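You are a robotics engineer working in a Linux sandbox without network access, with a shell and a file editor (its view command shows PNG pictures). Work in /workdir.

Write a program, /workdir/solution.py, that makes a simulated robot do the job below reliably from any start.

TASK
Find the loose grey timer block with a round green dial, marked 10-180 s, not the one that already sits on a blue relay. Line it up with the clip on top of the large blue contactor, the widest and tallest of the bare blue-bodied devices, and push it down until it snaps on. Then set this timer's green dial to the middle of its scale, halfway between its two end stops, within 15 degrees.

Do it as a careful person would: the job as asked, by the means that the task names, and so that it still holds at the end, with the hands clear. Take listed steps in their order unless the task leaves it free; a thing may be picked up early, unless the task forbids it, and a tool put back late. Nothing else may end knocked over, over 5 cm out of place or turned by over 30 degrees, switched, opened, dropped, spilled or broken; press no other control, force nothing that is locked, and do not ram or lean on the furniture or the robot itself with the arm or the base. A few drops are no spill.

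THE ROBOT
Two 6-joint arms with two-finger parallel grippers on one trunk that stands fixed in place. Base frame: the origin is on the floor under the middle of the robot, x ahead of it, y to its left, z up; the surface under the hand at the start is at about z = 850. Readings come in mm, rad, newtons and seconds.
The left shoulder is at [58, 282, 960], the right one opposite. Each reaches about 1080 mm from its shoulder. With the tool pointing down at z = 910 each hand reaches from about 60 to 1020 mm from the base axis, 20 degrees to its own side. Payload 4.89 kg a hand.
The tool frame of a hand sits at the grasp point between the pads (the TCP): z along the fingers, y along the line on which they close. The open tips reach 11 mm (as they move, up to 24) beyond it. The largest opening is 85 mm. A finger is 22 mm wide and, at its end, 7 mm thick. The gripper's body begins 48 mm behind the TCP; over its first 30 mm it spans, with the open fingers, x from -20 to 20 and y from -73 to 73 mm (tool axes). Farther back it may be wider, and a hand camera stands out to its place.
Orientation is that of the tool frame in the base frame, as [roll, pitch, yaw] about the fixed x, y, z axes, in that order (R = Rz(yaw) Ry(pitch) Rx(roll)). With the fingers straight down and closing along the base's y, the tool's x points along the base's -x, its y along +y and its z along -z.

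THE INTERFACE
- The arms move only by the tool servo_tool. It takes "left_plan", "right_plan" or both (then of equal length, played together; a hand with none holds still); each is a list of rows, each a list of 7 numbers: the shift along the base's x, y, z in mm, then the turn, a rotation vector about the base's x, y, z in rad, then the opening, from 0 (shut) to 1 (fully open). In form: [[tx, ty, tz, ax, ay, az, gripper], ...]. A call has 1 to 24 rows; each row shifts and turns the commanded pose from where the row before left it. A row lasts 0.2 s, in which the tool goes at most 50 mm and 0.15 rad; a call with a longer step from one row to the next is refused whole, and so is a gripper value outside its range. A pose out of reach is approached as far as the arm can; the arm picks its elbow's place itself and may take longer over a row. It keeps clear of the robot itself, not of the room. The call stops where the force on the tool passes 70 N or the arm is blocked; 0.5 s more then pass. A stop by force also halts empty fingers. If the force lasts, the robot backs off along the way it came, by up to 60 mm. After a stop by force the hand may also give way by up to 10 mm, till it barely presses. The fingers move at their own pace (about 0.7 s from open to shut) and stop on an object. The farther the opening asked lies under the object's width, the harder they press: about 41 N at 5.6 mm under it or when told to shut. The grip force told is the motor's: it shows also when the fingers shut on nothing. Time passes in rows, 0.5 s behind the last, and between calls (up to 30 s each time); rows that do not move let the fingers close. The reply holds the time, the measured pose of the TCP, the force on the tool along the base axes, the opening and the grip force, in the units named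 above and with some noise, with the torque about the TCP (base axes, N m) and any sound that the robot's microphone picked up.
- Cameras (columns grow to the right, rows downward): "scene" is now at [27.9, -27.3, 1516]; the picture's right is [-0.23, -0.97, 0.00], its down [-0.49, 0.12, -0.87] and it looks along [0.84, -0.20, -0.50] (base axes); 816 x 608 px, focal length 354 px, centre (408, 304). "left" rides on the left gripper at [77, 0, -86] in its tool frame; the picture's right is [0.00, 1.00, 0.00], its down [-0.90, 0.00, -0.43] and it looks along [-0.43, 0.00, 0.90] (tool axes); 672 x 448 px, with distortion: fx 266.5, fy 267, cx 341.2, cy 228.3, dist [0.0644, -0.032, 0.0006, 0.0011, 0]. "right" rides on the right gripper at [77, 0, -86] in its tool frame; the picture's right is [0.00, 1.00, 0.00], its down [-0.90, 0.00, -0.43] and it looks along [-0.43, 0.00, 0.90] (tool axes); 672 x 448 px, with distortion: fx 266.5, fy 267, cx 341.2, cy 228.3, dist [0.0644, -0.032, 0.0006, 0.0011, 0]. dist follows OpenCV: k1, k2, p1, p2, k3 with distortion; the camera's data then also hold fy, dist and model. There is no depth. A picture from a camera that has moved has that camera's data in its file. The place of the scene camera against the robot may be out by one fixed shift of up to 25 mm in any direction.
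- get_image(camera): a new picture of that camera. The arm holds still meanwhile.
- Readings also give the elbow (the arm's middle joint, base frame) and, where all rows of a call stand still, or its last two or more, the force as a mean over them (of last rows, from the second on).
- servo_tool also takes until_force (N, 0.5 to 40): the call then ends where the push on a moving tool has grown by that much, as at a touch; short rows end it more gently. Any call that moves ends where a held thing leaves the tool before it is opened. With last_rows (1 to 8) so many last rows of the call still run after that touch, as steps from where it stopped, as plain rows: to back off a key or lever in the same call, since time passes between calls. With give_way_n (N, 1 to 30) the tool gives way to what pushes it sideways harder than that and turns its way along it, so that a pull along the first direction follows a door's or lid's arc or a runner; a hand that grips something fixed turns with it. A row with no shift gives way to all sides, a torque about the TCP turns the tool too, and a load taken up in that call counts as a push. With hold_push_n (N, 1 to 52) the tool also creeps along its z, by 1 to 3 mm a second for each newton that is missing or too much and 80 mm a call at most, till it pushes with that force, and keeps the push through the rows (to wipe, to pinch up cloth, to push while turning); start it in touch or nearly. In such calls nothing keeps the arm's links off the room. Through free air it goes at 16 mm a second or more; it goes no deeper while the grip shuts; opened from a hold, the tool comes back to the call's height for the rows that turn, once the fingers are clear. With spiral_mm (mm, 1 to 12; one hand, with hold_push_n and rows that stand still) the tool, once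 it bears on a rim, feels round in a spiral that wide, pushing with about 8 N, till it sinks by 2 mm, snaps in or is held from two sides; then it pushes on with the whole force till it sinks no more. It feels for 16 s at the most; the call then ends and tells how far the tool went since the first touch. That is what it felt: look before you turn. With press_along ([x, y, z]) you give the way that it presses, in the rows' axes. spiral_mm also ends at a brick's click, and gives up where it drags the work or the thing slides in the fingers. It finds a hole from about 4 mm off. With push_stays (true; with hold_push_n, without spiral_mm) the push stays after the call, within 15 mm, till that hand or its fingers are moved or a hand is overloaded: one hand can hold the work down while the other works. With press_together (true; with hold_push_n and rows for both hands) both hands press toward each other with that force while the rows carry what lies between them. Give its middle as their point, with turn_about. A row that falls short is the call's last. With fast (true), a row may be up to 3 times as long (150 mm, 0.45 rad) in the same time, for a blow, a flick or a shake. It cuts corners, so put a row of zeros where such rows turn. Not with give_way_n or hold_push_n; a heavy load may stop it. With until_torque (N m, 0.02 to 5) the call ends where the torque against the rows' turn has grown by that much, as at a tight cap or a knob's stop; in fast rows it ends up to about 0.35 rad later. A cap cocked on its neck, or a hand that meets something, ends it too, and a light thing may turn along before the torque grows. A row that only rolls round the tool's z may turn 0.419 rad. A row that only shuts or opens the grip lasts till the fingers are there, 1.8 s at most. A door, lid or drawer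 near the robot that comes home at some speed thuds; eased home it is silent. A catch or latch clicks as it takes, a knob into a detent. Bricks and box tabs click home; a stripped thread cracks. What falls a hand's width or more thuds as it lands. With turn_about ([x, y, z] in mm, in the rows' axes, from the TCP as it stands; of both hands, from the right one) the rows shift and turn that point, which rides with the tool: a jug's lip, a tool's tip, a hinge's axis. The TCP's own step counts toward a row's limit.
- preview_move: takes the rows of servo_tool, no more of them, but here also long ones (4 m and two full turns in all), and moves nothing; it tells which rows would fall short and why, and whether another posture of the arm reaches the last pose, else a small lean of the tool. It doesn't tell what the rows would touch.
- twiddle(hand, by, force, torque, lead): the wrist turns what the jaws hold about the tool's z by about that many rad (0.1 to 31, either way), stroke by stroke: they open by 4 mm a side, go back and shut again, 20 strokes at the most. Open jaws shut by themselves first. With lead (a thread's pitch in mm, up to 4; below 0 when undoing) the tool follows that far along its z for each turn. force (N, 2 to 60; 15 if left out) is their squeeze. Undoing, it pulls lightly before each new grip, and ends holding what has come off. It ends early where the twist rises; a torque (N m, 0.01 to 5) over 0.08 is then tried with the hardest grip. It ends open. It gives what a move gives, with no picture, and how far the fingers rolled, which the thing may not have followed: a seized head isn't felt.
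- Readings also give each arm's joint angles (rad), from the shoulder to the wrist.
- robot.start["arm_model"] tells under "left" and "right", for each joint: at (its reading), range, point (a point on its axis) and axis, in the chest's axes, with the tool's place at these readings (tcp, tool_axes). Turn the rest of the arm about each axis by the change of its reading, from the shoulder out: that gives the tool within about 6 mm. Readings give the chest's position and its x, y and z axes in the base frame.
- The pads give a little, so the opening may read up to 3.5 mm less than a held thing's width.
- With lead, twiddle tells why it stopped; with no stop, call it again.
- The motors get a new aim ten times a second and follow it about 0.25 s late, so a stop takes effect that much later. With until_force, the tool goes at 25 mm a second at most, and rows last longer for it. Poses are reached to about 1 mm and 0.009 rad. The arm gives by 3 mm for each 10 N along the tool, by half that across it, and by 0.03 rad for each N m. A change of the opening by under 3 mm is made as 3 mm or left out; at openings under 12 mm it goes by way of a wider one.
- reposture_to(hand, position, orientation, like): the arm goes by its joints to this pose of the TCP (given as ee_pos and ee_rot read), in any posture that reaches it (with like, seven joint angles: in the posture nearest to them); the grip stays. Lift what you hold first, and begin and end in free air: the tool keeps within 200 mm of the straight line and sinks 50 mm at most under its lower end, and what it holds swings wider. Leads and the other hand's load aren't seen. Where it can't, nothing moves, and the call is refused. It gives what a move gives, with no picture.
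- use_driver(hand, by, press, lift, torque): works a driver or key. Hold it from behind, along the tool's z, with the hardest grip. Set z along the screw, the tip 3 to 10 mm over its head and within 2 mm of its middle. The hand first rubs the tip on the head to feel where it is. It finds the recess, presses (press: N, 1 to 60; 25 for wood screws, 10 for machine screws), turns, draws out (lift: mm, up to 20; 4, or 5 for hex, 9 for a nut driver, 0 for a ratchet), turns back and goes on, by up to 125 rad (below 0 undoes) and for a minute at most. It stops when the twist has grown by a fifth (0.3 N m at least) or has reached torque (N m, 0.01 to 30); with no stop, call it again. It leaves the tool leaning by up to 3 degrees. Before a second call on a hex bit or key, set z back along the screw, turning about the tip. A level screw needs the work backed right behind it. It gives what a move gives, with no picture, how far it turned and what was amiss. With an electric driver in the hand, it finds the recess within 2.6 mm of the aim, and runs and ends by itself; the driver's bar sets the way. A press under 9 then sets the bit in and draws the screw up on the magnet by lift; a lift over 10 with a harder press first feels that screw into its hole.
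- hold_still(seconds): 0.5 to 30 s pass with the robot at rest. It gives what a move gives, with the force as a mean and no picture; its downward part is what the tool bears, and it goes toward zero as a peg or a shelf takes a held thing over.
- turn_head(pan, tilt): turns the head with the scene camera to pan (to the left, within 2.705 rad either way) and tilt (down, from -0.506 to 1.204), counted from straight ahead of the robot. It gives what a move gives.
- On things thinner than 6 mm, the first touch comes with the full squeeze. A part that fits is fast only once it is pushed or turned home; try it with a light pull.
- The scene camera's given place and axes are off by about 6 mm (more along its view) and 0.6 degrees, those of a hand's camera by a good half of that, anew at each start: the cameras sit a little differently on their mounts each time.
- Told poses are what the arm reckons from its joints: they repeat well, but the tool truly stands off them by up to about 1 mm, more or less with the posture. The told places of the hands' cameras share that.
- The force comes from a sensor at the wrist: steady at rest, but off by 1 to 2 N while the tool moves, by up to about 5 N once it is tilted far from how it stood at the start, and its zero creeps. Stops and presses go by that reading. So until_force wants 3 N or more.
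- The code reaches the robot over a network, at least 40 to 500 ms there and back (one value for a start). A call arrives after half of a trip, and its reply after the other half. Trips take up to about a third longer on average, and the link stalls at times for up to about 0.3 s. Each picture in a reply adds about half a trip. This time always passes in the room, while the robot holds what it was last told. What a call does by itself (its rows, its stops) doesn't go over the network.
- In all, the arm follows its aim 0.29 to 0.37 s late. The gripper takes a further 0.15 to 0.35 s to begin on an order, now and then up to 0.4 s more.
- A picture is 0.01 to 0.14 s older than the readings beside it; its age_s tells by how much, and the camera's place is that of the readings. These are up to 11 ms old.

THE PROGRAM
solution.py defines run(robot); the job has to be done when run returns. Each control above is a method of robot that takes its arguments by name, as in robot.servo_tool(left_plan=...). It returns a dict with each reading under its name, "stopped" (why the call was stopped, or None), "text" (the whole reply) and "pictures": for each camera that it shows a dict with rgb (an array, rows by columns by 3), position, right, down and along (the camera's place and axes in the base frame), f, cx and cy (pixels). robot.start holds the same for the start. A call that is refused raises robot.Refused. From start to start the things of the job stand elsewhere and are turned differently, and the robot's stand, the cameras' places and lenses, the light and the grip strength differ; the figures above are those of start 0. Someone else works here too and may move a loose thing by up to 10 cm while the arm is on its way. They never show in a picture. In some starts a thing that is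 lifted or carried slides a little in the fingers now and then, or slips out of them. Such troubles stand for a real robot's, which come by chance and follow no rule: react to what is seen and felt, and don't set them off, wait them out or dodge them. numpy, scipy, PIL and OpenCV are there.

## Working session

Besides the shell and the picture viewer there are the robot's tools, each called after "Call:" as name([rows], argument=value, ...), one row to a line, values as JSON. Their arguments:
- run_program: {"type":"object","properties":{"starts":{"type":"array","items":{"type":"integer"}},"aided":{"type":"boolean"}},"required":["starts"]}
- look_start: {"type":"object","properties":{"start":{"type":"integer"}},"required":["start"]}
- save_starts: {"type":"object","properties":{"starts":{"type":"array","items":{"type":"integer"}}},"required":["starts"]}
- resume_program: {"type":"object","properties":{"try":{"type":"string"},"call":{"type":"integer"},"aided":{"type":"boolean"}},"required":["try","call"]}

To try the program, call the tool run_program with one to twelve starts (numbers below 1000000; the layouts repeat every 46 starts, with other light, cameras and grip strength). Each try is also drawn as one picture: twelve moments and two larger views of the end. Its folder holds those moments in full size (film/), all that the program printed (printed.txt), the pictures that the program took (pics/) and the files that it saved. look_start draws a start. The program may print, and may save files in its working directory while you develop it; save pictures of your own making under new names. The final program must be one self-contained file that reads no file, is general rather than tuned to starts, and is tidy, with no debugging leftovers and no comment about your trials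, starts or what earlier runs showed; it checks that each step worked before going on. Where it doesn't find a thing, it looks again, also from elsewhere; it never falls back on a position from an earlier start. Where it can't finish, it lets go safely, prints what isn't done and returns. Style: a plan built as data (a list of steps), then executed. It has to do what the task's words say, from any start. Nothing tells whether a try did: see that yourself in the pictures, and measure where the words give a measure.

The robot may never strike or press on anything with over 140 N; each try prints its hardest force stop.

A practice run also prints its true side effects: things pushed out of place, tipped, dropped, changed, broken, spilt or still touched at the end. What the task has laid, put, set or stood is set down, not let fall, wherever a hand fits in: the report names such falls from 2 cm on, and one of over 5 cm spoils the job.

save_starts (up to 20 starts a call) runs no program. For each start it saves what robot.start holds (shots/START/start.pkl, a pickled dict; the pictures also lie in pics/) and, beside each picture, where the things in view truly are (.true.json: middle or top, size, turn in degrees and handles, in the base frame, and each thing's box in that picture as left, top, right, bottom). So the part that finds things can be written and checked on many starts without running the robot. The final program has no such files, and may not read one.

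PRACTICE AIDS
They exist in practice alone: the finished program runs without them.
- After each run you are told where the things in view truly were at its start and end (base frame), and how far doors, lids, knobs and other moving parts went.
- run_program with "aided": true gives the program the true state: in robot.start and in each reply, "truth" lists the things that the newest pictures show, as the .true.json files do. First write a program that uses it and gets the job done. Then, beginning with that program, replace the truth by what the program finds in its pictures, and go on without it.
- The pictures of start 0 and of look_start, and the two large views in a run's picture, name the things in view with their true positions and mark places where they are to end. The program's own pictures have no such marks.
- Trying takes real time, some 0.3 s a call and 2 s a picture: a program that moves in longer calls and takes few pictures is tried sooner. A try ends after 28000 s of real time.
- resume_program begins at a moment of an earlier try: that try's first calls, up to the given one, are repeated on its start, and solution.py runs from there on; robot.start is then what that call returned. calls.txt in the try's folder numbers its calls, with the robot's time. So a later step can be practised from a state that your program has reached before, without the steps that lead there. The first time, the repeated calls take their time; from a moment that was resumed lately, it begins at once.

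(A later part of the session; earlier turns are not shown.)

View /workdir/pics/m.png

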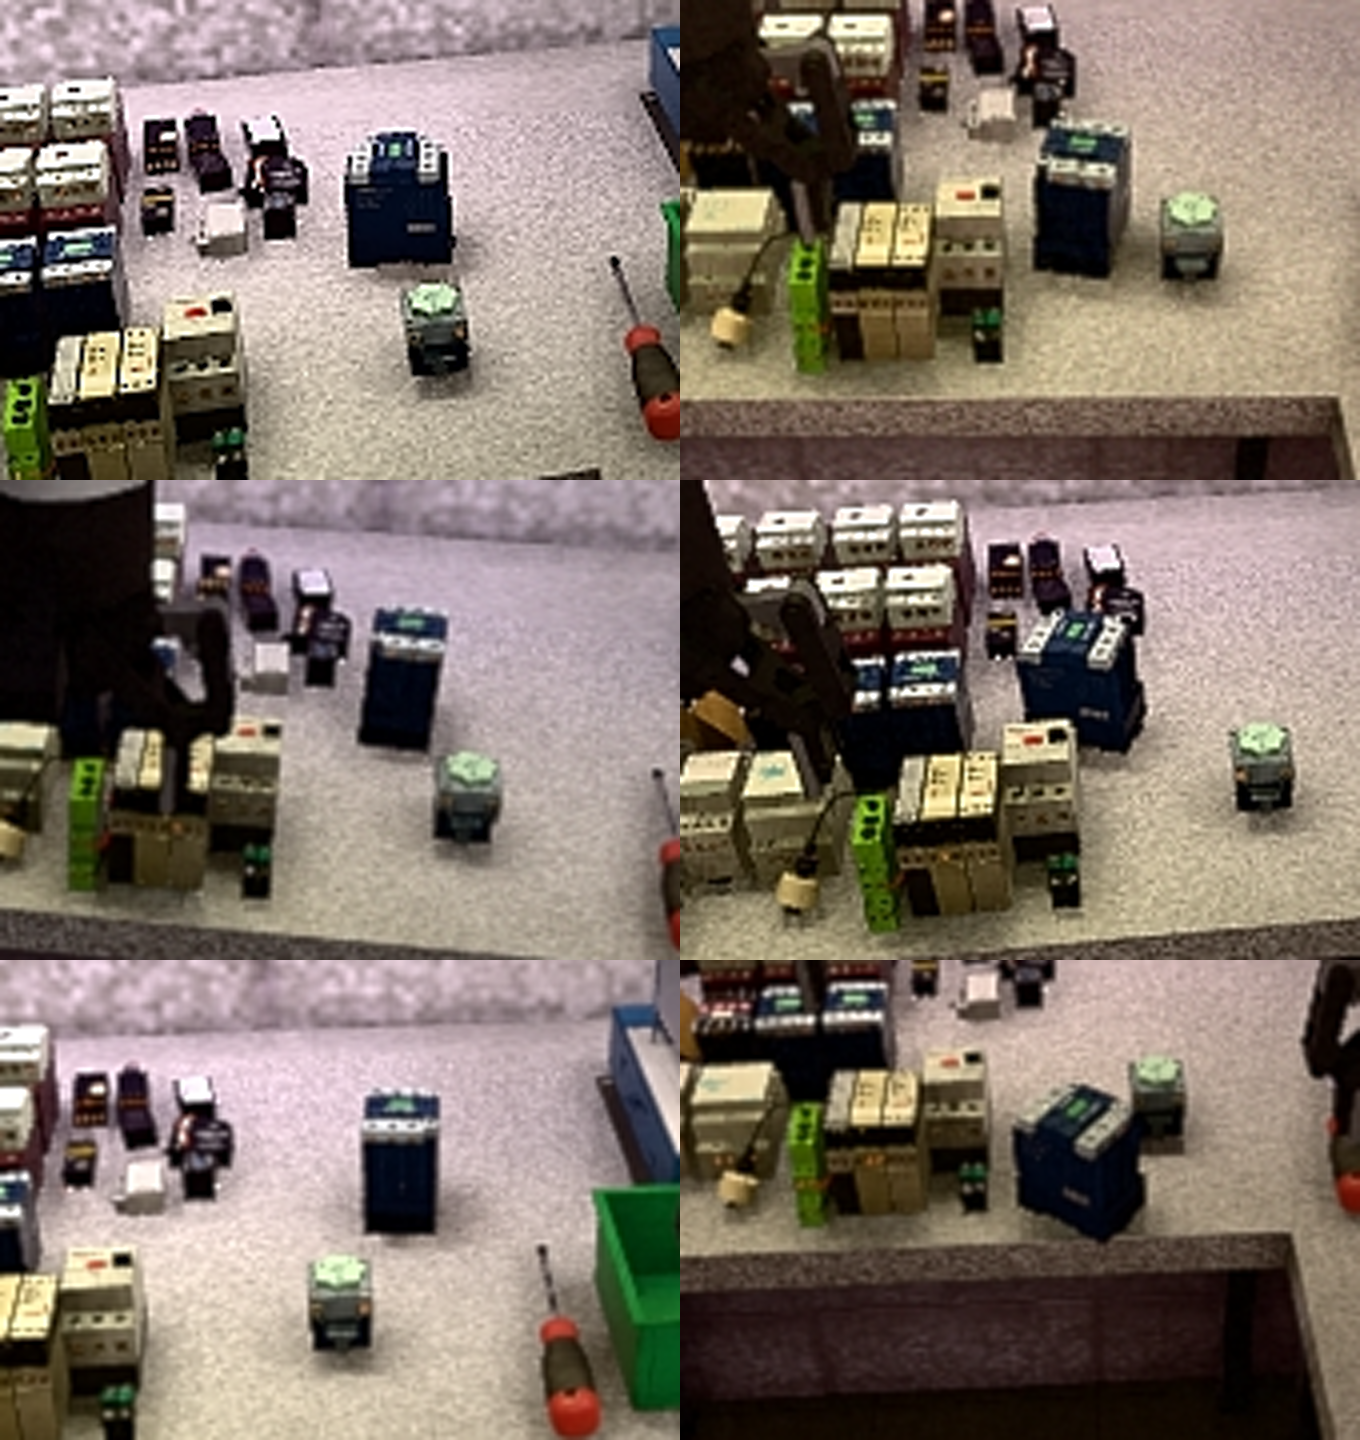

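```bash
mkdir -p /workdir/dev; cd /workdir; cat > dev/base.py <<'E'
import math, pickle
import numpy as np, cv2
from scipy.spatial.transform import Rotation as Rot

def unit(v):
    v=np.asarray(v,float); return v/np.linalg.norm(v)
def rz(a): return Rot.from_rotvec([0,0,a]).as_matrix()
def tool_frame(heading, tilt, cam_up=False):
    "fingers lean by tilt toward heading; camera on the near (low) side unless cam_up"
    h=np.array([math.cos(heading),math.sin(heading),0]); 
    z=h*math.sin(tilt)-np.array([0,0,1.])*math.cos(tilt)
    y=np.array([-h[1],h[0],0])*(-1 if cam_up else 1)
    return np.column_stack([np.cross(y,z),y,z])
CAM_P=np.array([77.,0,-86]); CAM_A=unit([-0.4312,0,0.9023])
def reach(side,p,R):
    s=1 if side=='right' else -1
    w=np.asarray(p)-242*R[:,2]-np.array([60,-420*s,960])
    r=math.hypot(w[0],w[1]); psi=math.atan2(w[1],w[0])-s*math.asin(134/r)
    n=np.array([-math.sin(psi),math.cos(psi),0])
    u=unit(np.cross(R[:,2],n)); 
    w1=w-100*u-s*134*n
    roll=math.atan2(u@R[:,1],-u@R[:,0])
    return 817-np.linalg.norm(w1), roll
class Arm:
    def __init__(s,robot,side):
        s.robot=robot; s.side=side; s.take(robot.start); s.grip=1.0
    def take(s,r):
        s.r=r; s.p=np.array(r[s.side+'_ee_pos']); s.R=Rot.from_euler('xyz',r[s.side+'_ee_rot']).as_matrix()
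    def rows(s,p,R,grip,step=45,ang=0.14):
        d=np.asarray(p)-s.p; w=Rot.from_matrix(R@s.R.T).as_rotvec()
        n=max(1,math.ceil(np.linalg.norm(d)/step),math.ceil(np.linalg.norm(w)/ang))
        return [[*(d/n),*(w/n),grip] for _ in range(n)]
    def play(s,rows,**k):
        for i in range(0,len(rows),24):
            r=s.robot.servo_tool(**{s.side+'_plan':[[float(x) for x in q] for q in rows[i:i+24]]},**k); s.take(r)
            if r['stopped']: print('STOPPED',r['stopped']); break
        return r
    def go(s,p,R=None,grip=None,step=45,ang=0.14,**k):
        if grip is not None: s.grip=grip
        if R is None: R=s.R
        r=s.play(s.rows(p,R,s.grip,step,ang),**k)
        print(s.side,'go',np.round(p,1),'->',s.p,'angerr %.3f'%np.linalg.norm(Rot.from_matrix(R@s.R.T).as_rotvec()),'reach %.0f roll %.2f'%reach(s.side,p,R),r[s.side+'_joint angles'],'F',r[s.side+'_ft_force'],'w',r[s.side+'_width'])
        return r
    def look(s,name=None):
        r=s.robot.get_image(camera=s.side); pic=r['pictures'][s.side]
        if name: pickle.dump({'pic':pic,'p':s.p,'R':s.R,'truth':r.get('truth')},open(name+'.pkl','wb'))
        return pic
E
cat > dev/e1.py <<'E'
def run(robot):
    L=Arm(robot,'left'); Rr=Arm(robot,'right')
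    print(robot.start.get('truth'))
    T=np.array([780,-70,905.]); C=np.array([812,6,942.])
    r=Rr.go([600,-150,1100],tool_frame(0,0))
    print(r['text']); print(r.keys(), r['pictures'].keys())
    i=0
    for hd,tilt,cu,tgt,d in [(0,0,False,T,150),(0,0,False,T,125),(0.9,0,False,T,125),(1.57,0.3,False,T,125),(1.57,0.6,False,T,135),(0,0.6,False,T,130),(0.4,-0.2,False,T,150),(-1.57,0,False,T,170),(-2.6,0,False,T,150),(2.8,0,False,T,150)]:
        R=tool_frame(hd,tilt,cu)
        a=R@unit([-0.25,0,0.97])
        p=tgt-a*d-R@CAM_P
        Rr.go(Rr.p+[0,0,max(0,1030-Rr.p[2])])
        if hd==-1.57 or hd==2.8: Rr.go([700,-100,1060],tool_frame(0,0))
        Rr.go([p[0],p[1],1030],R)
        p[2]=max(p[2],935 if abs(hd)<1.6 and hd>-1 else 990)
        Rr.go(p,R); Rr.look('t%d'%i); i+=1
    Rr.go(Rr.p+[0,0,60]); Rr.go([700,-100,1060],tool_frame(0,0))
    for hd,tilt,cu,tgt,d in [(0,0,False,C,150),(0,0,False,C,125),(1.57,0.0,False,C,125),(1.57,0.6,False,C,135),(0.4,0.6,False,C,135),(2.8,0,False,C,135)]:
        R=tool_frame(hd,tilt,cu)
        a=R@unit([-0.25,0,0.97])
        p=tgt-a*d-R@CAM_P; p[2]=max(p[2],985)
        Rr.go([p[0],p[1],1030],R)
        Rr.go(p,R); Rr.look('c%d'%i); i+=1
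        Rr.go(Rr.p+[0,0,max(0,1030-Rr.p[2])])
E
cat dev/base.py dev/e1.py > solution.py; python3 -c "
from solution import *
print(reach('right',[627.8,-400.3,1110.8],tool_frame(0,0)))
print(reach('right',[958,-349,910],tool_frame(0,0)))
"
```

```text
(np.float64(218.08586585973933), -0.20341861635556382)
(np.float64(3.245122323070973), -0.0704099674713877)
```

Call:
run_program(starts=[1], aided=true)

```text
start 1: the program ran to its end; ended at 107 s after 69 calls; force stops 0; side effects: none; picture: runs/005_start1/film.png
truly, at the start (base frame, mm): large contactor middle [812.0, 6.0, 896.0], turned 77.0 degrees; 10-180 s delay dial middle [780.0, -70.0, 903.0], turned to -90.0 degrees (shut -135.0, open 135.0); level timer mode dial middle [699.0, 189.0, 915.0], turned to -0.0 degrees (shut -135.0, open 135.0); level timer range dial middle [712.0, 189.0, 915.0], turned to -0.0 degrees (shut -135.0, open 135.0); level timer time dial middle [725.0, 190.0, 917.0], turned to -0.0 degrees (shut -135.0, open 135.0); phase monitor middle [723.0, 163.0, 890.0], turned -90.0 degrees; level timer middle [715.0, 186.0, 882.0], turned -88.0 degrees; time relay middle [723.0, 142.0, 890.0], turned -90.0 degrees; time relay middle [724.0, 119.0, 890.0], turned -90.0 degrees; float switch lead middle [744.0, 215.0, 899.0]; float switch middle [710.0, 243.0, 871.0], turned -112.0 degrees; float middle [705.0, 246.0, 865.0], slid to 5.0 (shut 0.0, open 8.0); current dial middle [769.0, 100.0, 926.0], turned to 0.0 degrees (shut -135.0, open 135.0); contact block plunger middle [698.0, 333.0, 887.0], slid to -0.0 (shut 0.0, open 3.0); push-button contact block middle [698.0, 71.0, 863.0], turned -87.0 degrees; starter stop button middle [769.0, 86.0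, 922.0], slid to 4.0 (shut 0.0, open 4.0)
truly, at the end (base frame, mm): large contactor middle [814.0, 4.0, 896.0], turned 77.0 degrees; 10-180 s delay dial middle [780.0, -70.0, 903.0], turned to -90.0 degrees (shut -135.0, open 135.0); contact carrier middle [813.0, 5.0, 938.0], slid to -0.0 (shut 0.0, open 4.0); starter start button middle [770.0, 70.0, 926.0], slid to 0.0 (shut 0.0, open 4.0); starter stop button middle [769.0, 86.0, 922.0], slid to 4.0 (shut 0.0, open 4.0); current dial middle [769.0, 100.0, 926.0], turned to 0.0 degrees (shut -135.0, open 135.0); motor starter middle [769.0, 84.0, 887.0], turned -89.0 degrees; time relay middle [724.0, 119.0, 890.0], turned -90.0 degrees; pneumatic timer middle [780.0, -70.0, 875.0], turned -90.0 degrees; timer release catch middle [759.0, -70.0, 869.0], turned to -0.0 degrees (shut 0.0, open 16.0); push-button contact block middle [698.0, 71.0, 863.0], turned -87.0 degrees; time relay middle [723.0, 142.0, 890.0], turned -90.0 degrees; contact carrier middle [864.0, 169.0, 924.0], slid to -0.0 (shut 0.0, open 4.0); phase monitor middle [723.0, 163.0, 890.0], turned -90.0 degrees; level timer time dial middle [725.0, 190.0, 917.0], turned to -0.0 degrees (shut -135.0, open 135.0); level timer range dial middle [712.0, 189.0, 915.0], turned to -0.0 degrees (shut -135.0, open 135.0)
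truly, parts that move: 10-180 s delay dial turns from -135 (shut) to 135 (open) degrees: -90 at the start, -90 to -90 on the way, -90 at the end; level timer mode dial turns from -135 (shut) to 135 (open) degrees: -0 at the start, -0 to -0 on the way, -0 at the end; level timer range dial turns from -135 (shut) to 135 (open) degrees: -0 at the start, -0 to -0 on the way, -0 at the end; level timer time dial turns from -135 (shut) to 135 (open) degrees: -0 at the start, -0 to -0 on the way, -0 at the end; float slides from 0 (shut) to 8 (open) mm: 5 at the start, 5 to 5 on the way, 5 at the end; current dial turns from -135 (shut) to 135 (open) degrees: 0 at the start, 0 to 0 on the way, 0 at the end; contact block plunger slides from 0 (shut) to 3 (open) mm: -0 at the start, -0 to -0 on the way, -0 at the end; starter stop button slides from 0 (shut) to 4 (open) mm: 4 at the start, 4 to 4 on the way, 4 at the end
0.5, -0.3] w 85.2
right go [ 857.8    6.  1030. ] -> [ 825.6  -10.9 1030.9] angerr 0.012 reach -37 roll 0.34 [0.337, 1.164, 0.0, 0.031, 1.208, 1.574, 0.335] F [-0.1, 0.0, -0.7] w 85.2
right go [857.8   6.  985. ] -> [ 829.6   -9.2 1022.2] angerr 0.014 reach -21 roll 0.34 [0.337, 1.18, 0.0, 0.023, 1.216, 1.573, 0.335] F [0.0, 0.2, -0.9] w 85.2
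right go [ 829.6   -9.2 1030. ] -> [ 828.4  -10.7 1029.3] angerr 0.009 reach -3 roll 0.34 [0.333, 1.173, 0.0, 0.021, 1.21, 1.566, 0.333] F [-0.5, 0.1, -1.0] w 85.2
right go [ 812.    51.8 1030. ] -> [ 826.1   -5.5 1028.8] angerr 1.439 reach -21 roll -1.16 [0.34, 1.159, 0.0, 0.049, 1.227, 1.566, 0.209] F [0.1, -0.1, -0.4] w 85.2
right go [812.   51.8 985. ] -> [809.8  51.  984.2] angerr 0.012 reach -5 roll -1.16 [0.408, 1.227, 0.0, 0.028, 1.265, 1.573, -1.159] F [-0.4, -0.2, -0.5] w 85.2
right go [ 809.8   51.  1030. ] -> [809.8  50.8 984.3] angerr 0.000 reach -16 roll -1.16 [0.408, 1.227, 0.0, 0.028, 1.265, 1.573, -1.157] F [-0.4, -0.2, -0.5] w 85.2
right go [ 812.    16.5 1030. ] -> [ 812.1   17.2 1028.9] angerr 0.004 reach 72 roll -1.31 [0.215, 0.815, 0.0, 0.85, 1.812, 0.986, -1.316] F [1.1, -1.0, -0.3] w 85.2
right go [ 812.    16.5 1003.4] -> [ 812.    16.2 1003.9] angerr 0.002 reach 81 roll -1.31 [0.213, 0.822, 0.0, 0.902, 1.871, 0.986, -1.311] F [1.1, -1.3, 0.1] w 85.2
right go [ 812.    16.2 1030. ] -> [ 811.9   15.  1029.9] angerr 0.004 reach 73 roll -1.31 [0.211, 0.812, 0.0, 0.855, 1.813, 0.988, -1.309] F [1.0, -0.9, -0.2] w 85.2
right go [ 821.7   10.1 1030. ] -> [ 822.    10.8 1029.7] angerr 0.008 reach 138 roll -0.04 [0.353, 0.688, 0.0, 1.185, 2.48, 1.541, -0.038] F [0.8, -1.4, -0.8] w 85.2
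right go [ 821.7   10.1 1003.4] -> [ 821.4   10.  1003.6] angerr 0.006 reach 146 roll -0.04 [0.353, 0.709, 0.0, 1.213, 2.517, 1.545, -0.044] F [1.6, -2.0, -0.9] w 85.2
right go [ 821.4   10.  1030. ] -> [ 821.7    9.9 1029.5] angerr 0.002 reach 138 roll -0.04 [0.353, 0.688, 0.0, 1.178, 2.461, 1.545, -0.044] F [0.8, -1.6, -1.4] w 85.2
right go [ 771.2   20.5 1030. ] -> [ 771.    20.8 1030.2] angerr 0.004 reach 27 roll -2.41 [0.394, 0.918, 0.0, 0.517, 1.435, 1.573, -2.403] F [-0.6, 0.2, -0.5] w 85.2
right go [771.2  20.5 986.7] -> [771.2  20.5 987.3] angerr 0.003 reach 43 roll -2.41 [0.394, 0.904, 0.0, 0.651, 1.555, 1.573, -2.403] F [-0.7, -0.1, 0.1] w 85.2
right go [ 771.2   20.5 1030. ] -> [ 771.7   20.3 1028.8] angerr 0.002 reach 27 roll -2.40 [0.394, 0.916, 0.0, 0.522, 1.438, 1.573, -2.403] F [0.1, -0.5, -0.7] w 85.2
```

```bash
cd /workdir/runs/005_start1; ls . pics; cut -c1-260 printed.txt | head -80; cat calls.txt | head -20
```

```text
.:
c10.pkl
c11.pkl
c12.pkl
c13.pkl
c14.pkl
c15.pkl
calls.txt
film
film.png
pics
printed.txt
solution.py
t0.pkl
t1.pkl
t2.pkl
t3.pkl
t4.pkl
t5.pkl
t6.pkl
t7.pkl
t8.pkl
t9.pkl

pics:
000_left.json
000_left.png
000_right.json
000_right.png
000_scene.json
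000_scene.png
006_right.json
006_right.png
011_right.json
011_right.png
016_right.json
016_right.png
021_right.json
021_right.png
026_right.json
026_right.png
031_right.json
031_right.png
036_right.json
036_right.png
042_right.json
042_right.png
047_right.json
047_right.png
054_right.json
054_right.png
060_right.json
060_right.png
065_right.json
065_right.png
070_right.json
070_right.png
075_right.json
075_right.png
080_right.json
080_right.png
085_right.json
085_right.png
[{'name': 'large contactor', 'centre': [812.0, 6.0, 896.0], 'size': [56.0, 83.0, 92.0], 'yaw': 77.0, 'tilt': 0, 'foot_top_z': [850.0, 942.0]}, {'name': '10-180 s delay dial', 'centre': [780.0, -70.0, 903.0], 'handles': [[780.0, -70.0, 905.0]], 'moves': 'turns'
right go [ 600 -150 1100] -> [ 600.4 -150.  1100.3] angerr 0.005 reach 197 roll 0.24 [0.241, 0.236, 0.0, 1.414, 1.646, 1.574, 0.241] F [-0.5, -0.2, -0.5] w 85.2
t: 1.2
left_ee_pos: [529.3, 183.1, 1094.4]
left_ee_rot: [3.141, 0.0, -3.142]
left_ft_force: [-0.1, -0.2, 0.4]
left_ft_torque: [0.03, 0.0, -0.02]
left_width: 85.2
left_finger_force: 0.1
left_joint angles: [0.209, 0.045, 0.0, 1.648, 1.695, 1.571, 0.209]
left_elbow: [78.1, 409.0, 1384.8]
right_ee_pos: [600.4, -150.0, 1100.3]
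right_ee_rot: [-3.138, -0.003, -3.142]
right_ft_force: [-0.5, -0.2, -0.5]
right_ft_torque: [0.05, -0.07, -0.01]
right_width: 85.2
right_finger_force: 0.1
right_joint angles: [0.241, 0.236, 0.0, 1.414, 1.646, 1.574, 0.241]
right_elbow: [155.2, -390.1, 1373.0]
right joints allow a turn about the tool's z of: [2.793, -3.142]
chest position: [-0.1, 0.0, 959.9]
chest axes: [[1.0, 0.0001, 0.0001], [-0.0001, 1.0, 0.0], [-0.0001, 0.0, 1.0]]
head pan, tilt: [0.003, 0.74]
dict_keys(['stopped', 'text', 't', 'left_ee_pos', 'left_ee_rot', 'left_ft_force', 'left_ft_torque', 'left_width', 'left_finger_force', 'left_joint angles', 'left_elbow', 'right_ee_pos', 'right_ee_rot', 'right_ft_force', 'right_ft_torque', 'right_width', 'right
right go [ 600.4 -150.  1100.3] -> [ 599.6 -150.1 1099.9] angerr 0.004 reach 195 roll 0.24 [0.241, 0.232, 0.0, 1.419, 1.649, 1.573, 0.241] F [-0.8, -0.1, -0.4] w 85.2
right go [ 819.6  -70.  1030. ] -> [ 820.   -69.9 1030.1] angerr 0.002 reach 27 roll 0.27 [0.271, 0.92, 0.0, 0.511, 1.429, 1.573, 0.271] F [0.0, 0.1, 0.0] w 85.2
right go [819.6 -70.  964.3] -> [818.9 -70.4 964.6] angerr 0.004 reach 51 roll 0.27 [0.269, 0.901, 0.0, 0.714, 1.614, 1.567, 0.271] F [0.1, 0.0, -0.5] w 85.2
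right go [ 818.9  -70.4 1030. ] -> [ 820.2  -69.9 1030. ] angerr 0.003 reach 28 roll 0.27 [0.269, 0.916, 0.0, 0.517, 1.435, 1.564, 0.269] F [-0.5, 0.1, -0.5] w 85.2
right go [ 825.8  -70.  1030. ] -> [ 825.1  -69.8 1029.6] angerr 0.002 reach 22 roll 0.27 [0.271, 0.946, 0.0, 0.464, 1.407, 1.573, 0.271] F [-0.7, -0.1, -0.2] w 85.2
right go [825.8 -70.  940. ] -> [825.9 -68.  947. ] angerr 0.014 reach 53 roll 0.27 [0.267, 0.927, 0.0, 0.71, 1.641, 1.557, 0.265] F [-4.8, 2.3, 13.4] w 86.8
right go [ 825.9  -68.  1030. ] -> [ 826.8  -70.1 1022.9] angerr 0.015 reach 23 roll 0.27 [0.269, 0.944, 0.0, 0.483, 1.428, 1.573, 0.269] F [-0.2, 0.2, -0.9] w 85.2
right go [ 808.5  -34.1 1030. ] -> [ 808.2  -34.8 1030.2] angerr 0.004 reach 22 roll -0.58 [0.314, 0.944, 0.0, 0.464, 1.407, 1.567, -0.586] F [0.2, -0.5, 0.0] w 85.2
right go [808.5 -34.1 940. ] -> [808.  -33.2 945.2] angerr 0.014 reach 53 roll -0.58 [0.314, 0.923, 0.0, 0.724, 1.653, 1.559, -0.585] F [-2.0, 3.1, 10.3] w 85.9
right go [ 808.   -33.2 1030. ] -> [ 808.3  -34.1 1024.5] angerr 0.012 reach 24 roll -0.58 [0.316, 0.93, 0.0, 0.506, 1.443, 1.571, -0.583] F [-0.4, 0.4, -0.5] w 85.2
right go [ 780.   -36.6 1030. ] -> [ 780.1  -36.  1029.7] angerr 0.003 reach 82 roll -1.32 [0.239, 0.728, 0.0, 0.904, 1.703, 1.281, -1.323] F [0.3, 0.2, -0.1] w 85.2
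right go [780.  -36.6 952. ] -> [780.3 -37.2 952.8] angerr 0.002 reach 110 roll -1.32 [0.237, 0.759, 0.0, 1.045, 1.876, 1.281, -1.323] F [0.4, -0.3, -0.5] w 85.2
right go [ 780.3  -37.2 1030. ] -> [ 780.5  -37.2 1029. ] angerr 0.003 reach 82 roll -1.32 [0.237, 0.726, 0.0, 0.906, 1.705, 1.283, -1.321] F [0.6, 0.1, -0.7] w 85.2
right go [ 780.   -59.5 1030. ] -> [ 779.5  -58.3 1029.9] angerr 0.002 reach 124 roll -1.42 [0.124, 0.653, 0.0, 1.115, 1.85, 0.976, -1.419] F [1.2, -0.6, -0.2] w 85.2
right go [780.  -59.5 966.4] -> [779.4 -59.9 967. ] angerr 0.002 reach 145 roll -1.42 [0.122, 0.693, 0.0, 1.211, 1.986, 0.976, -1.422] F [0.6, -0.2, -0.2] w 85.2
right go [ 779.4  -59.9 1030. ] -> [ 779.7  -60.  1029.6] angerr 0.002 reach 124 roll -1.42 [0.122, 0.649, 0.0, 1.121, 1.855, 0.976, -1.421] F [1.2, -0.8, -0.6] w 85.2
right go [ 794.3  -70.  1030. ] -> [ 794.   -69.7 1030.5] angerr 0.005 reach 184 roll 0.28 [0.335, 0.572, 0.0, 1.368, 2.515, 1.759, 0.284] F [1.0, -1.3, -1.0] w 85.2
right go [794.3 -70.  963.1] -> [794.  -70.  962.7] angerr 0.003 reach 203 roll 0.28 [0.335, 0.641, 0.0, 1.445, 2.662, 1.759, 0.281] F [0.5, -2.0, -0.4] w 85.2
right go [ 794.  -70. 1030.] -> [ 794.3  -70.2 1029.2] angerr 0.003 reach 184 roll 0.28 [0.335, 0.572, 0.0, 1.37, 2.515, 1.758, 0.281] F [1.2, -1.2, -2.2] w 85.2
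right go [ 826.6  -50.3 1030. ] -> [ 820.3  -54.2 1029.7] angerr 0.139 reach -39 roll -0.10 [0.295, 1.112, 0.0, 0.122, 1.164, 1.593, -0.049] F [-1.2, -0.2, -0.1] w 85.2
right go [826.6 -50.3 955.2] -> [ 820.5  -54.2 1005. ] angerr 0.100 reach -13 roll -0.10 [0.295, 1.171, 0.0, 0.058, 1.122, 1.593, -0.066] F [-1.1, 0.2, -0.1] w 85.2
right go [ 820.5  -54.2 1030. ] -> [ 819.1  -53.8 1010. ] angerr 0.001 reach -8 roll -0.07 [0.297, 1.183, 0.0, 0.021, 1.096, 1.592, -0.065] F [-0.3, 0.2, -0.6] w 85.2
right go [ 700 -100 1060] -> [ 700.4 -101.2 1059.2] angerr 0.006 reach 124 roll 0.28 [0.274, 0.518, 0.0, 1.124, 1.648, 1.569, 0.271] F [-0.2, 0.3, -0.2] w 85.2
right go [ 780.  -104.6 1030. ] -> [ 779.6 -104.1 1031.5] angerr 0.006 reach 74 roll 1.81 [0.241, 0.726, 0.0, 0.855, 1.583, 1.567, 1.815] F [-0.2, -0.1, -0.1] w 85.2
right go [ 780.  -104.6  990. ] -> [ 780.3 -105.2  990. ] angerr 0.005 reach 90 roll 1.81 [0.239, 0.733, 0.0, 0.948, 1.682, 1.567, 1.812] F [-0.3, 0.2, -0.6] w 85.2
right go [ 780.3 -105.2 1030. ] -> [ 780.2 -105.3 1029. ] angerr 0.002 reach 74 roll 1.81 [0.239, 0.726, 0.0, 0.864, 1.59, 1.567, 1.812] F [-0.4, 0.0, -1.4] w 85.2
right go [ 746.1  -90.4 1030. ] -> [ 745.2  -89.4 1030.1] angerr 0.003 reach 97 roll 2.87 [0.272, 0.653, 0.0, 0.984, 1.635, 1.571, 2.875] F [0.1, -0.5, -0.4] w 85.2
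right go [746.1 -90.4 990. ] -> [746.  -90.9 989.9] angerr 0.009 reach 113 roll 2.87 [0.271, 0.667, 0.0, 1.063, 1.724, 1.571, 2.862] F [0.2, 0.3, 0.2] w 85.2
right go [ 746.   -90.9 1030. ] -> [ 746.6  -91.3 1030.8] angerr 0.001 reach 96 roll 2.86 [0.271, 0.654, 0.0, 0.977, 1.63, 1.571, 2.861] F [0.0, 0.2, -1.1] w 85.2
right go [ 700 -100 1060] -> [ 698.7 -100.4 1058.9] angerr 0.006 reach 124 roll 0.28 [0.274, 0.515, 0.0, 1.129, 1.649, 1.569, 0.278] F [-0.1, 0.0, -0.3] w 85.2
right go [ 742.7  -56.7 1030. ] -> [ 742.4  -55.5 1029.1] angerr 0.004 reach 85 roll -2.49 [0.316, 0.689, 0.0, 0.925, 1.614, 1.571, -2.48] F [-0.1, -0.2, -0.4] w 85.2
right go [742.7 -56.7 990. ] -> [743.4 -56.7 990.6] angerr 0.004 reach 102 roll -2.49 [0.314, 0.698, 0.0, 1.009, 1.71, 1.571, -2.489] F [0.0, 0.2, -0.3] w 85.2
right go [ 743.4  -56.7 1050.6] -> [ 743.2  -57.  1050.2] angerr 0.000 reach 77 roll -2.49 [0.314, 0.686, 0.0, 0.878, 1.567, 1.573, -2.489] F [-0.7, 0.0, -0.4] w 85.2
right go [ 700 -100 1060] -> [ 699.1  -99.7 1060.4] angerr 0.002 reach 124 roll 0.28 [0.276, 0.52, 0.0, 1.115, 1.635, 1.569, 0.276] F [-0.1, -0.2, -0.9] w 85.2
right go [ 851.6    6.  1030. ] -> [ 822.2  -14.  1035.1] angerr 0.002 reach -31 roll 0.34 [0.333, 1.157, 0.0, 0.031, 1.19, 1.571, 0.333] F [-0.5, -0.2, -0.6] w 85.2
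right go [ 851.6    6.  1001.3] -> [ 824.9  -11.9 1030.7] angerr 0.005 reach -21 roll 0.34 [0.335, 1.169, 0.0, 0.019, 1.196, 1.571, 0.333] F [-0.2, -0.2, -0.5] w 85.2
right go [ 824.9  -11.9 1030.7] -> [ 824.5  -12.  1030.6] angerr 0.000 reach -0 roll 0.33 [0.335, 1.169, 0.0, 0.019, 1.194, 1.571, 0.333] F [-0.7, -0.5, -0.3] w 85.2
right go [ 857.8    6.  1030. ] -> [ 825.6  -10.9 1030.9] angerr 0.012 reach -37 roll 0.34 [0.337, 1.164, 0.0, 0.031, 1.208, 1.574, 0.335] F [-0.1, 0.0, -0.7] w 85.2
right go [857.8   6.  985. ] -> [ 829.6   -9.2 1022.2] angerr 0.014 reach -21 roll 0.34 [0.337, 1.18, 0.0, 0.023, 1.216, 1.573, 0.335] F [0.0, 0.2, -0.9] w 85.2
right go [ 829.6   -9.2 1030. ] -> [ 828.4  -10.7 1029.3] angerr 0.009 reach -3 roll 0.34 [0.333, 1.173, 0.0, 0.021, 1.21, 1.566, 0.333] F [-0.5, 0.1, -1.0] w 85.2
right go [ 812.    51.8 1030. ] -> [ 826.1   -5.5 1028.8] angerr 1.439 reach -21 roll -1.16 [0.34, 1.159, 0.0, 0.049, 1.227, 1.566, 0.209] F [0.1, -0.1, -0.4] w 85.2
right go [812.   51.8 985. ] -> [809.8  51.  984.2] angerr 0.012 reach -5 roll -1.16 [0.408, 1.227, 0.0, 0.028, 1.265, 1.573, -1.159] F [-0.4, -0.2, -0.5] w 85.2
right go [ 809.8   51.  1030. ] -> [809.8  50.8 984.3] angerr 0.000 reach -16 roll -1.16 [0.408, 1.227, 0.0, 0.028, 1.265, 1.573, -1.157] F [-0.4, -0.2, -0.5] w 85.2
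right go [ 812.    16.5 1030. ] -> [ 812.1   17.2 1028.9] angerr 0.004 reach 72 roll -1.31 [0.215, 0.815, 0.0, 0.85, 1.812, 0.986, -1.316] F [1.1, -1.0, -0.3] w 85.2
right go [ 812.    16.5 1003.4] -> [ 812.    16.2 1003.9] angerr 0.002 reach 81 roll -1.31 [0.213, 0.822, 0.0, 0.902, 1.871, 0.986, -1.311] F [1.1, -1.3, 0.1] w 85.2
right go [ 812.    16.2 1030. ] -> [ 811.9   15.  1029.9] angerr 0.004 reach 73 roll -1.31 [0.211, 0.812, 0.0, 0.855, 1.813, 0.988, -1.309] F [1.0, -0.9, -0.2] w 85.2
right go [ 821.7   10.1 1030. ] -> [ 822.    10.8 1029.7] angerr 0.008 reach 138 roll -0.04 [0.353, 0.688, 0.0, 1.185, 2.48, 1.541, -0.038] F [0.8, -1.4, -0.8] w 85.2
right go [ 821.7   10.1 1003.4] -> [ 821.4   10.  1003.6] angerr 0.006 reach 146 roll -0.04 [0.353, 0.709, 0.0, 1.213, 2.517, 1.545, -0.044] F [1.6, -2.0, -0.9] w 85.2
right go [ 821.4   10.  1030. ] -> [ 821.7    9.9 1029.5] angerr 0.002 reach 138 roll -0.04 [0.353, 0.688, 0.0, 1.178, 2.461, 1.545, -0.044] F [0.8, -1.6, -1.4] w 85.2
right go [ 771.2   20.5 1030. ] -> [ 771.    20.8 1030.2] angerr 0.004 reach 27 roll -2.41 [0.394, 0.918, 0.0, 0.517, 1.435, 1.573, -2.403] F [-0.6, 0.2, -0.5] w 85.2
right go [771.2  20.5 986.7] -> [771.2  20.5 987.3] angerr 0.003 reach 43 roll -2.41 [0.394, 0.904, 0.0, 0.651, 1.555, 1.573, -2.403] F [-0.7, -0.1, 0.1] w 85.2
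right go [ 771.2   20.5 1030. ] -> [ 771.7   20.3 1028.8] angerr 0.002 reach 27 roll -2.40 [0.394, 0.916, 0.0, 0.522, 1.438, 1.573, -2.403] F [0.1, -0.5, -0.7] w 85.2
1 1.2 s servo_tool
2 2.3 s servo_tool
3 5.3 s servo_tool
4 6.8 s servo_tool
5 7.1 s get_image
6 9.4 s servo_tool
7 10.5 s servo_tool
8 11.8 s servo_tool
9 12.1 s get_image
10 13.5 s servo_tool
11 15.8 s servo_tool
12 17.3 s servo_tool
13 17.6 s get_image
14 19.1 s servo_tool
15 21.2 s servo_tool
16 22.5 s servo_tool
17 22.8 s get_image
18 24.2 s servo_tool
19 26.6 s servo_tool
20 28.8 s servo_tool
```

View /workdir/runs/005_start1/film.png

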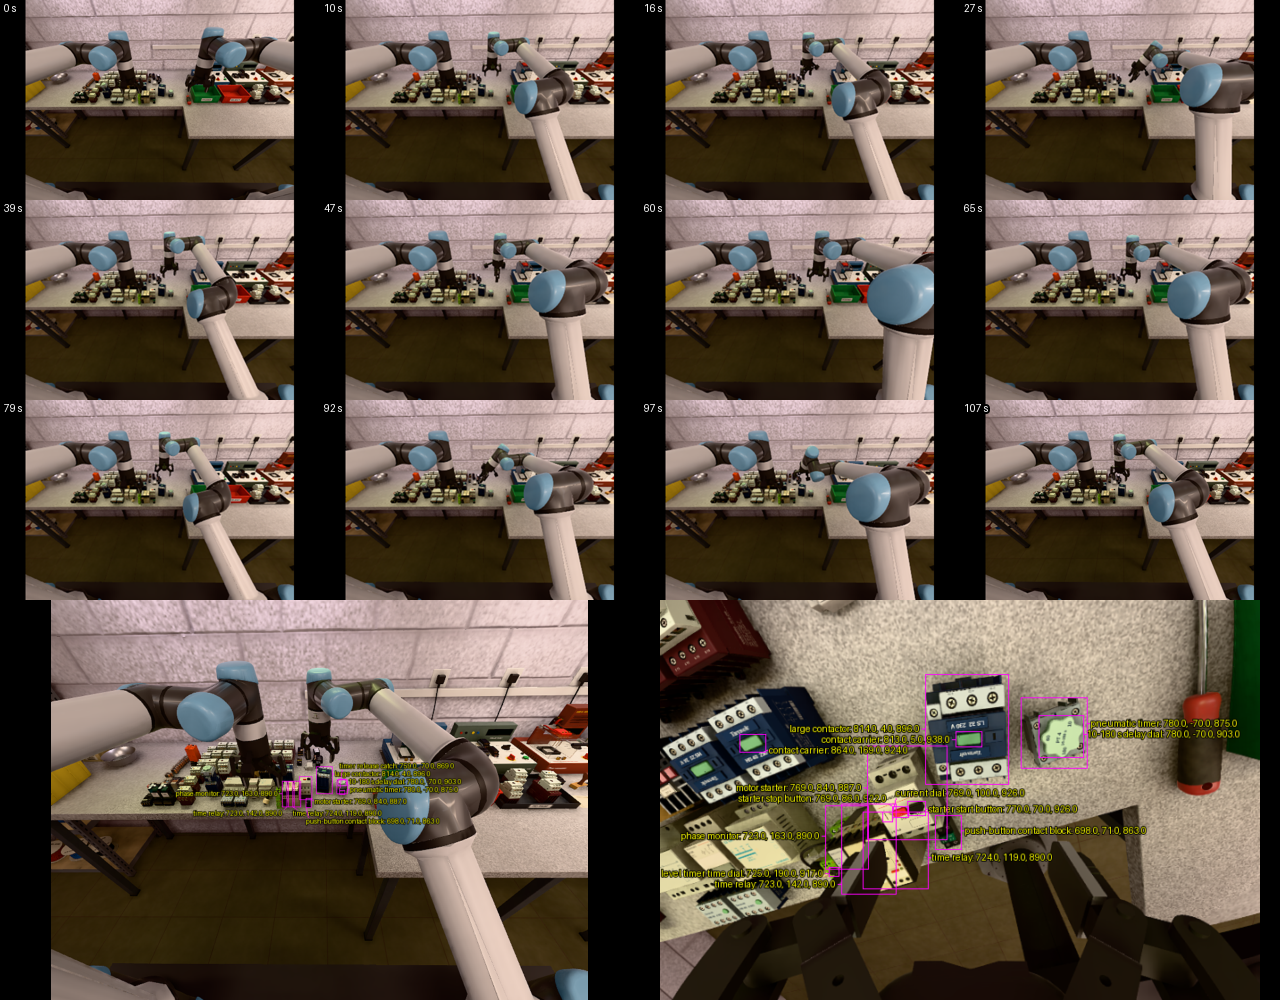

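```bash
cd /workdir; cat > dev/vis.py <<'E'
import numpy as np, cv2, pickle
def cam(pic):
    R=np.array([pic['right'],pic['down'],pic['along']],float)
    K=np.array([[pic['f'],0,pic['cx']],[0,pic.get('fy',pic['f']),pic['cy']],[0,0,1]])
    return R,np.array(pic['position'],float),K,np.array(pic.get('dist',np.zeros(5)),float)
def proj(pic,P):
    R,c,K,d=cam(pic); q=(np.asarray(P,float).reshape(-1,3)-c)@R.T
    x=q[:,0]/q[:,2]; y=q[:,1]/q[:,2]; r2=x*x+y*y
    k=1+d[0]*r2+d[1]*r2*r2+d[4]*r2**3
    xd=x*k+2*d[2]*x*y+d[3]*(r2+2*x*x); yd=y*k+d[2]*(r2+2*y*y)+2*d[3]*x*y
    return np.stack([K[0,0]*xd+K[0,2],K[1,1]*yd+K[1,2]],-1)
def crop(pic,P,h=80,s=4):
    u,v=proj(pic,P)[0].astype(int)
    im=cv2.copyMakeBorder(pic['rgb'],h*3,h*3,h*3,h*3,cv2.BORDER_CONSTANT)[v+2*h:v+4*h,u+2*h:u+4*h,::-1]
    return cv2.resize(im,None,fx=s,fy=s,interpolation=cv2.INTER_CUBIC)
def ortho(pic,c,yaw,half,res):
    n=int(2*half/res); g=(np.arange(n)-(n-1)/2)*res
    X,Y=np.meshgrid(g,-g); ca,sa=np.cos(yaw),np.sin(yaw)
    P=np.stack([c[0]+ca*X-sa*Y,c[1]+sa*X+ca*Y,np.full_like(X,c[2])],-1)
    uv=proj(pic,P).reshape(n,n,2).astype(np.float32)
    return cv2.remap(pic['rgb'],uv[...,0],uv[...,1],cv2.INTER_CUBIC)
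def grid(ims,n):
    ims=list(ims)
    while len(ims)%n: ims.append(np.zeros_like(ims[0]))
    return np.vstack([np.hstack(ims[i:i+n]) for i in range(0,len(ims),n)])
def load(f): return pickle.load(open(f,'rb'))
E
python3 - <<'E'
import sys; sys.path.insert(0,'dev')
from vis import *
D='runs/005_start1/'
cv2.imwrite('pics/m.png',grid([crop(load(D+'t%d.pkl'%i)['pic'],[780,-70,885],80,3) for i in (1,2,3,4,5,6,7,8,9)],3))
cv2.imwrite('pics/m2.png',grid([crop(load(D+'c%d.pkl'%i)['pic'],[814,4,930],110,3) for i in (12,13,14,15)],2))
for t in load(D+'c15.pkl')['truth']:
    if t['name'] in('pneumatic timer','contact carrier'): print(t)
E
```

```text
{'name': 'contact carrier', 'centre': [813.0, 5.0, 938.0], 'handles': [[813.0, 5.0, 941.0]], 'moves': 'slides', 'axis': [0.0, 0.0, -1.0], 'now': -0.0, 'shut_open': [0.0, 4.0]}
{'name': 'pneumatic timer', 'centre': [780.0, -70.0, 875.0], 'size': [43.0, 50.0, 49.0], 'yaw': -90.0, 'tilt': 0, 'foot_top_z': [850.0, 899.0]}
{'name': 'contact carrier', 'centre': [864.0, 169.0, 924.0], 'handles': [[864.0, 169.0, 927.0]], 'moves': 'slides', 'axis': [0.0, 0.0, -1.0], 'now': -0.0, 'shut_open': [0.0, 4.0]}
```

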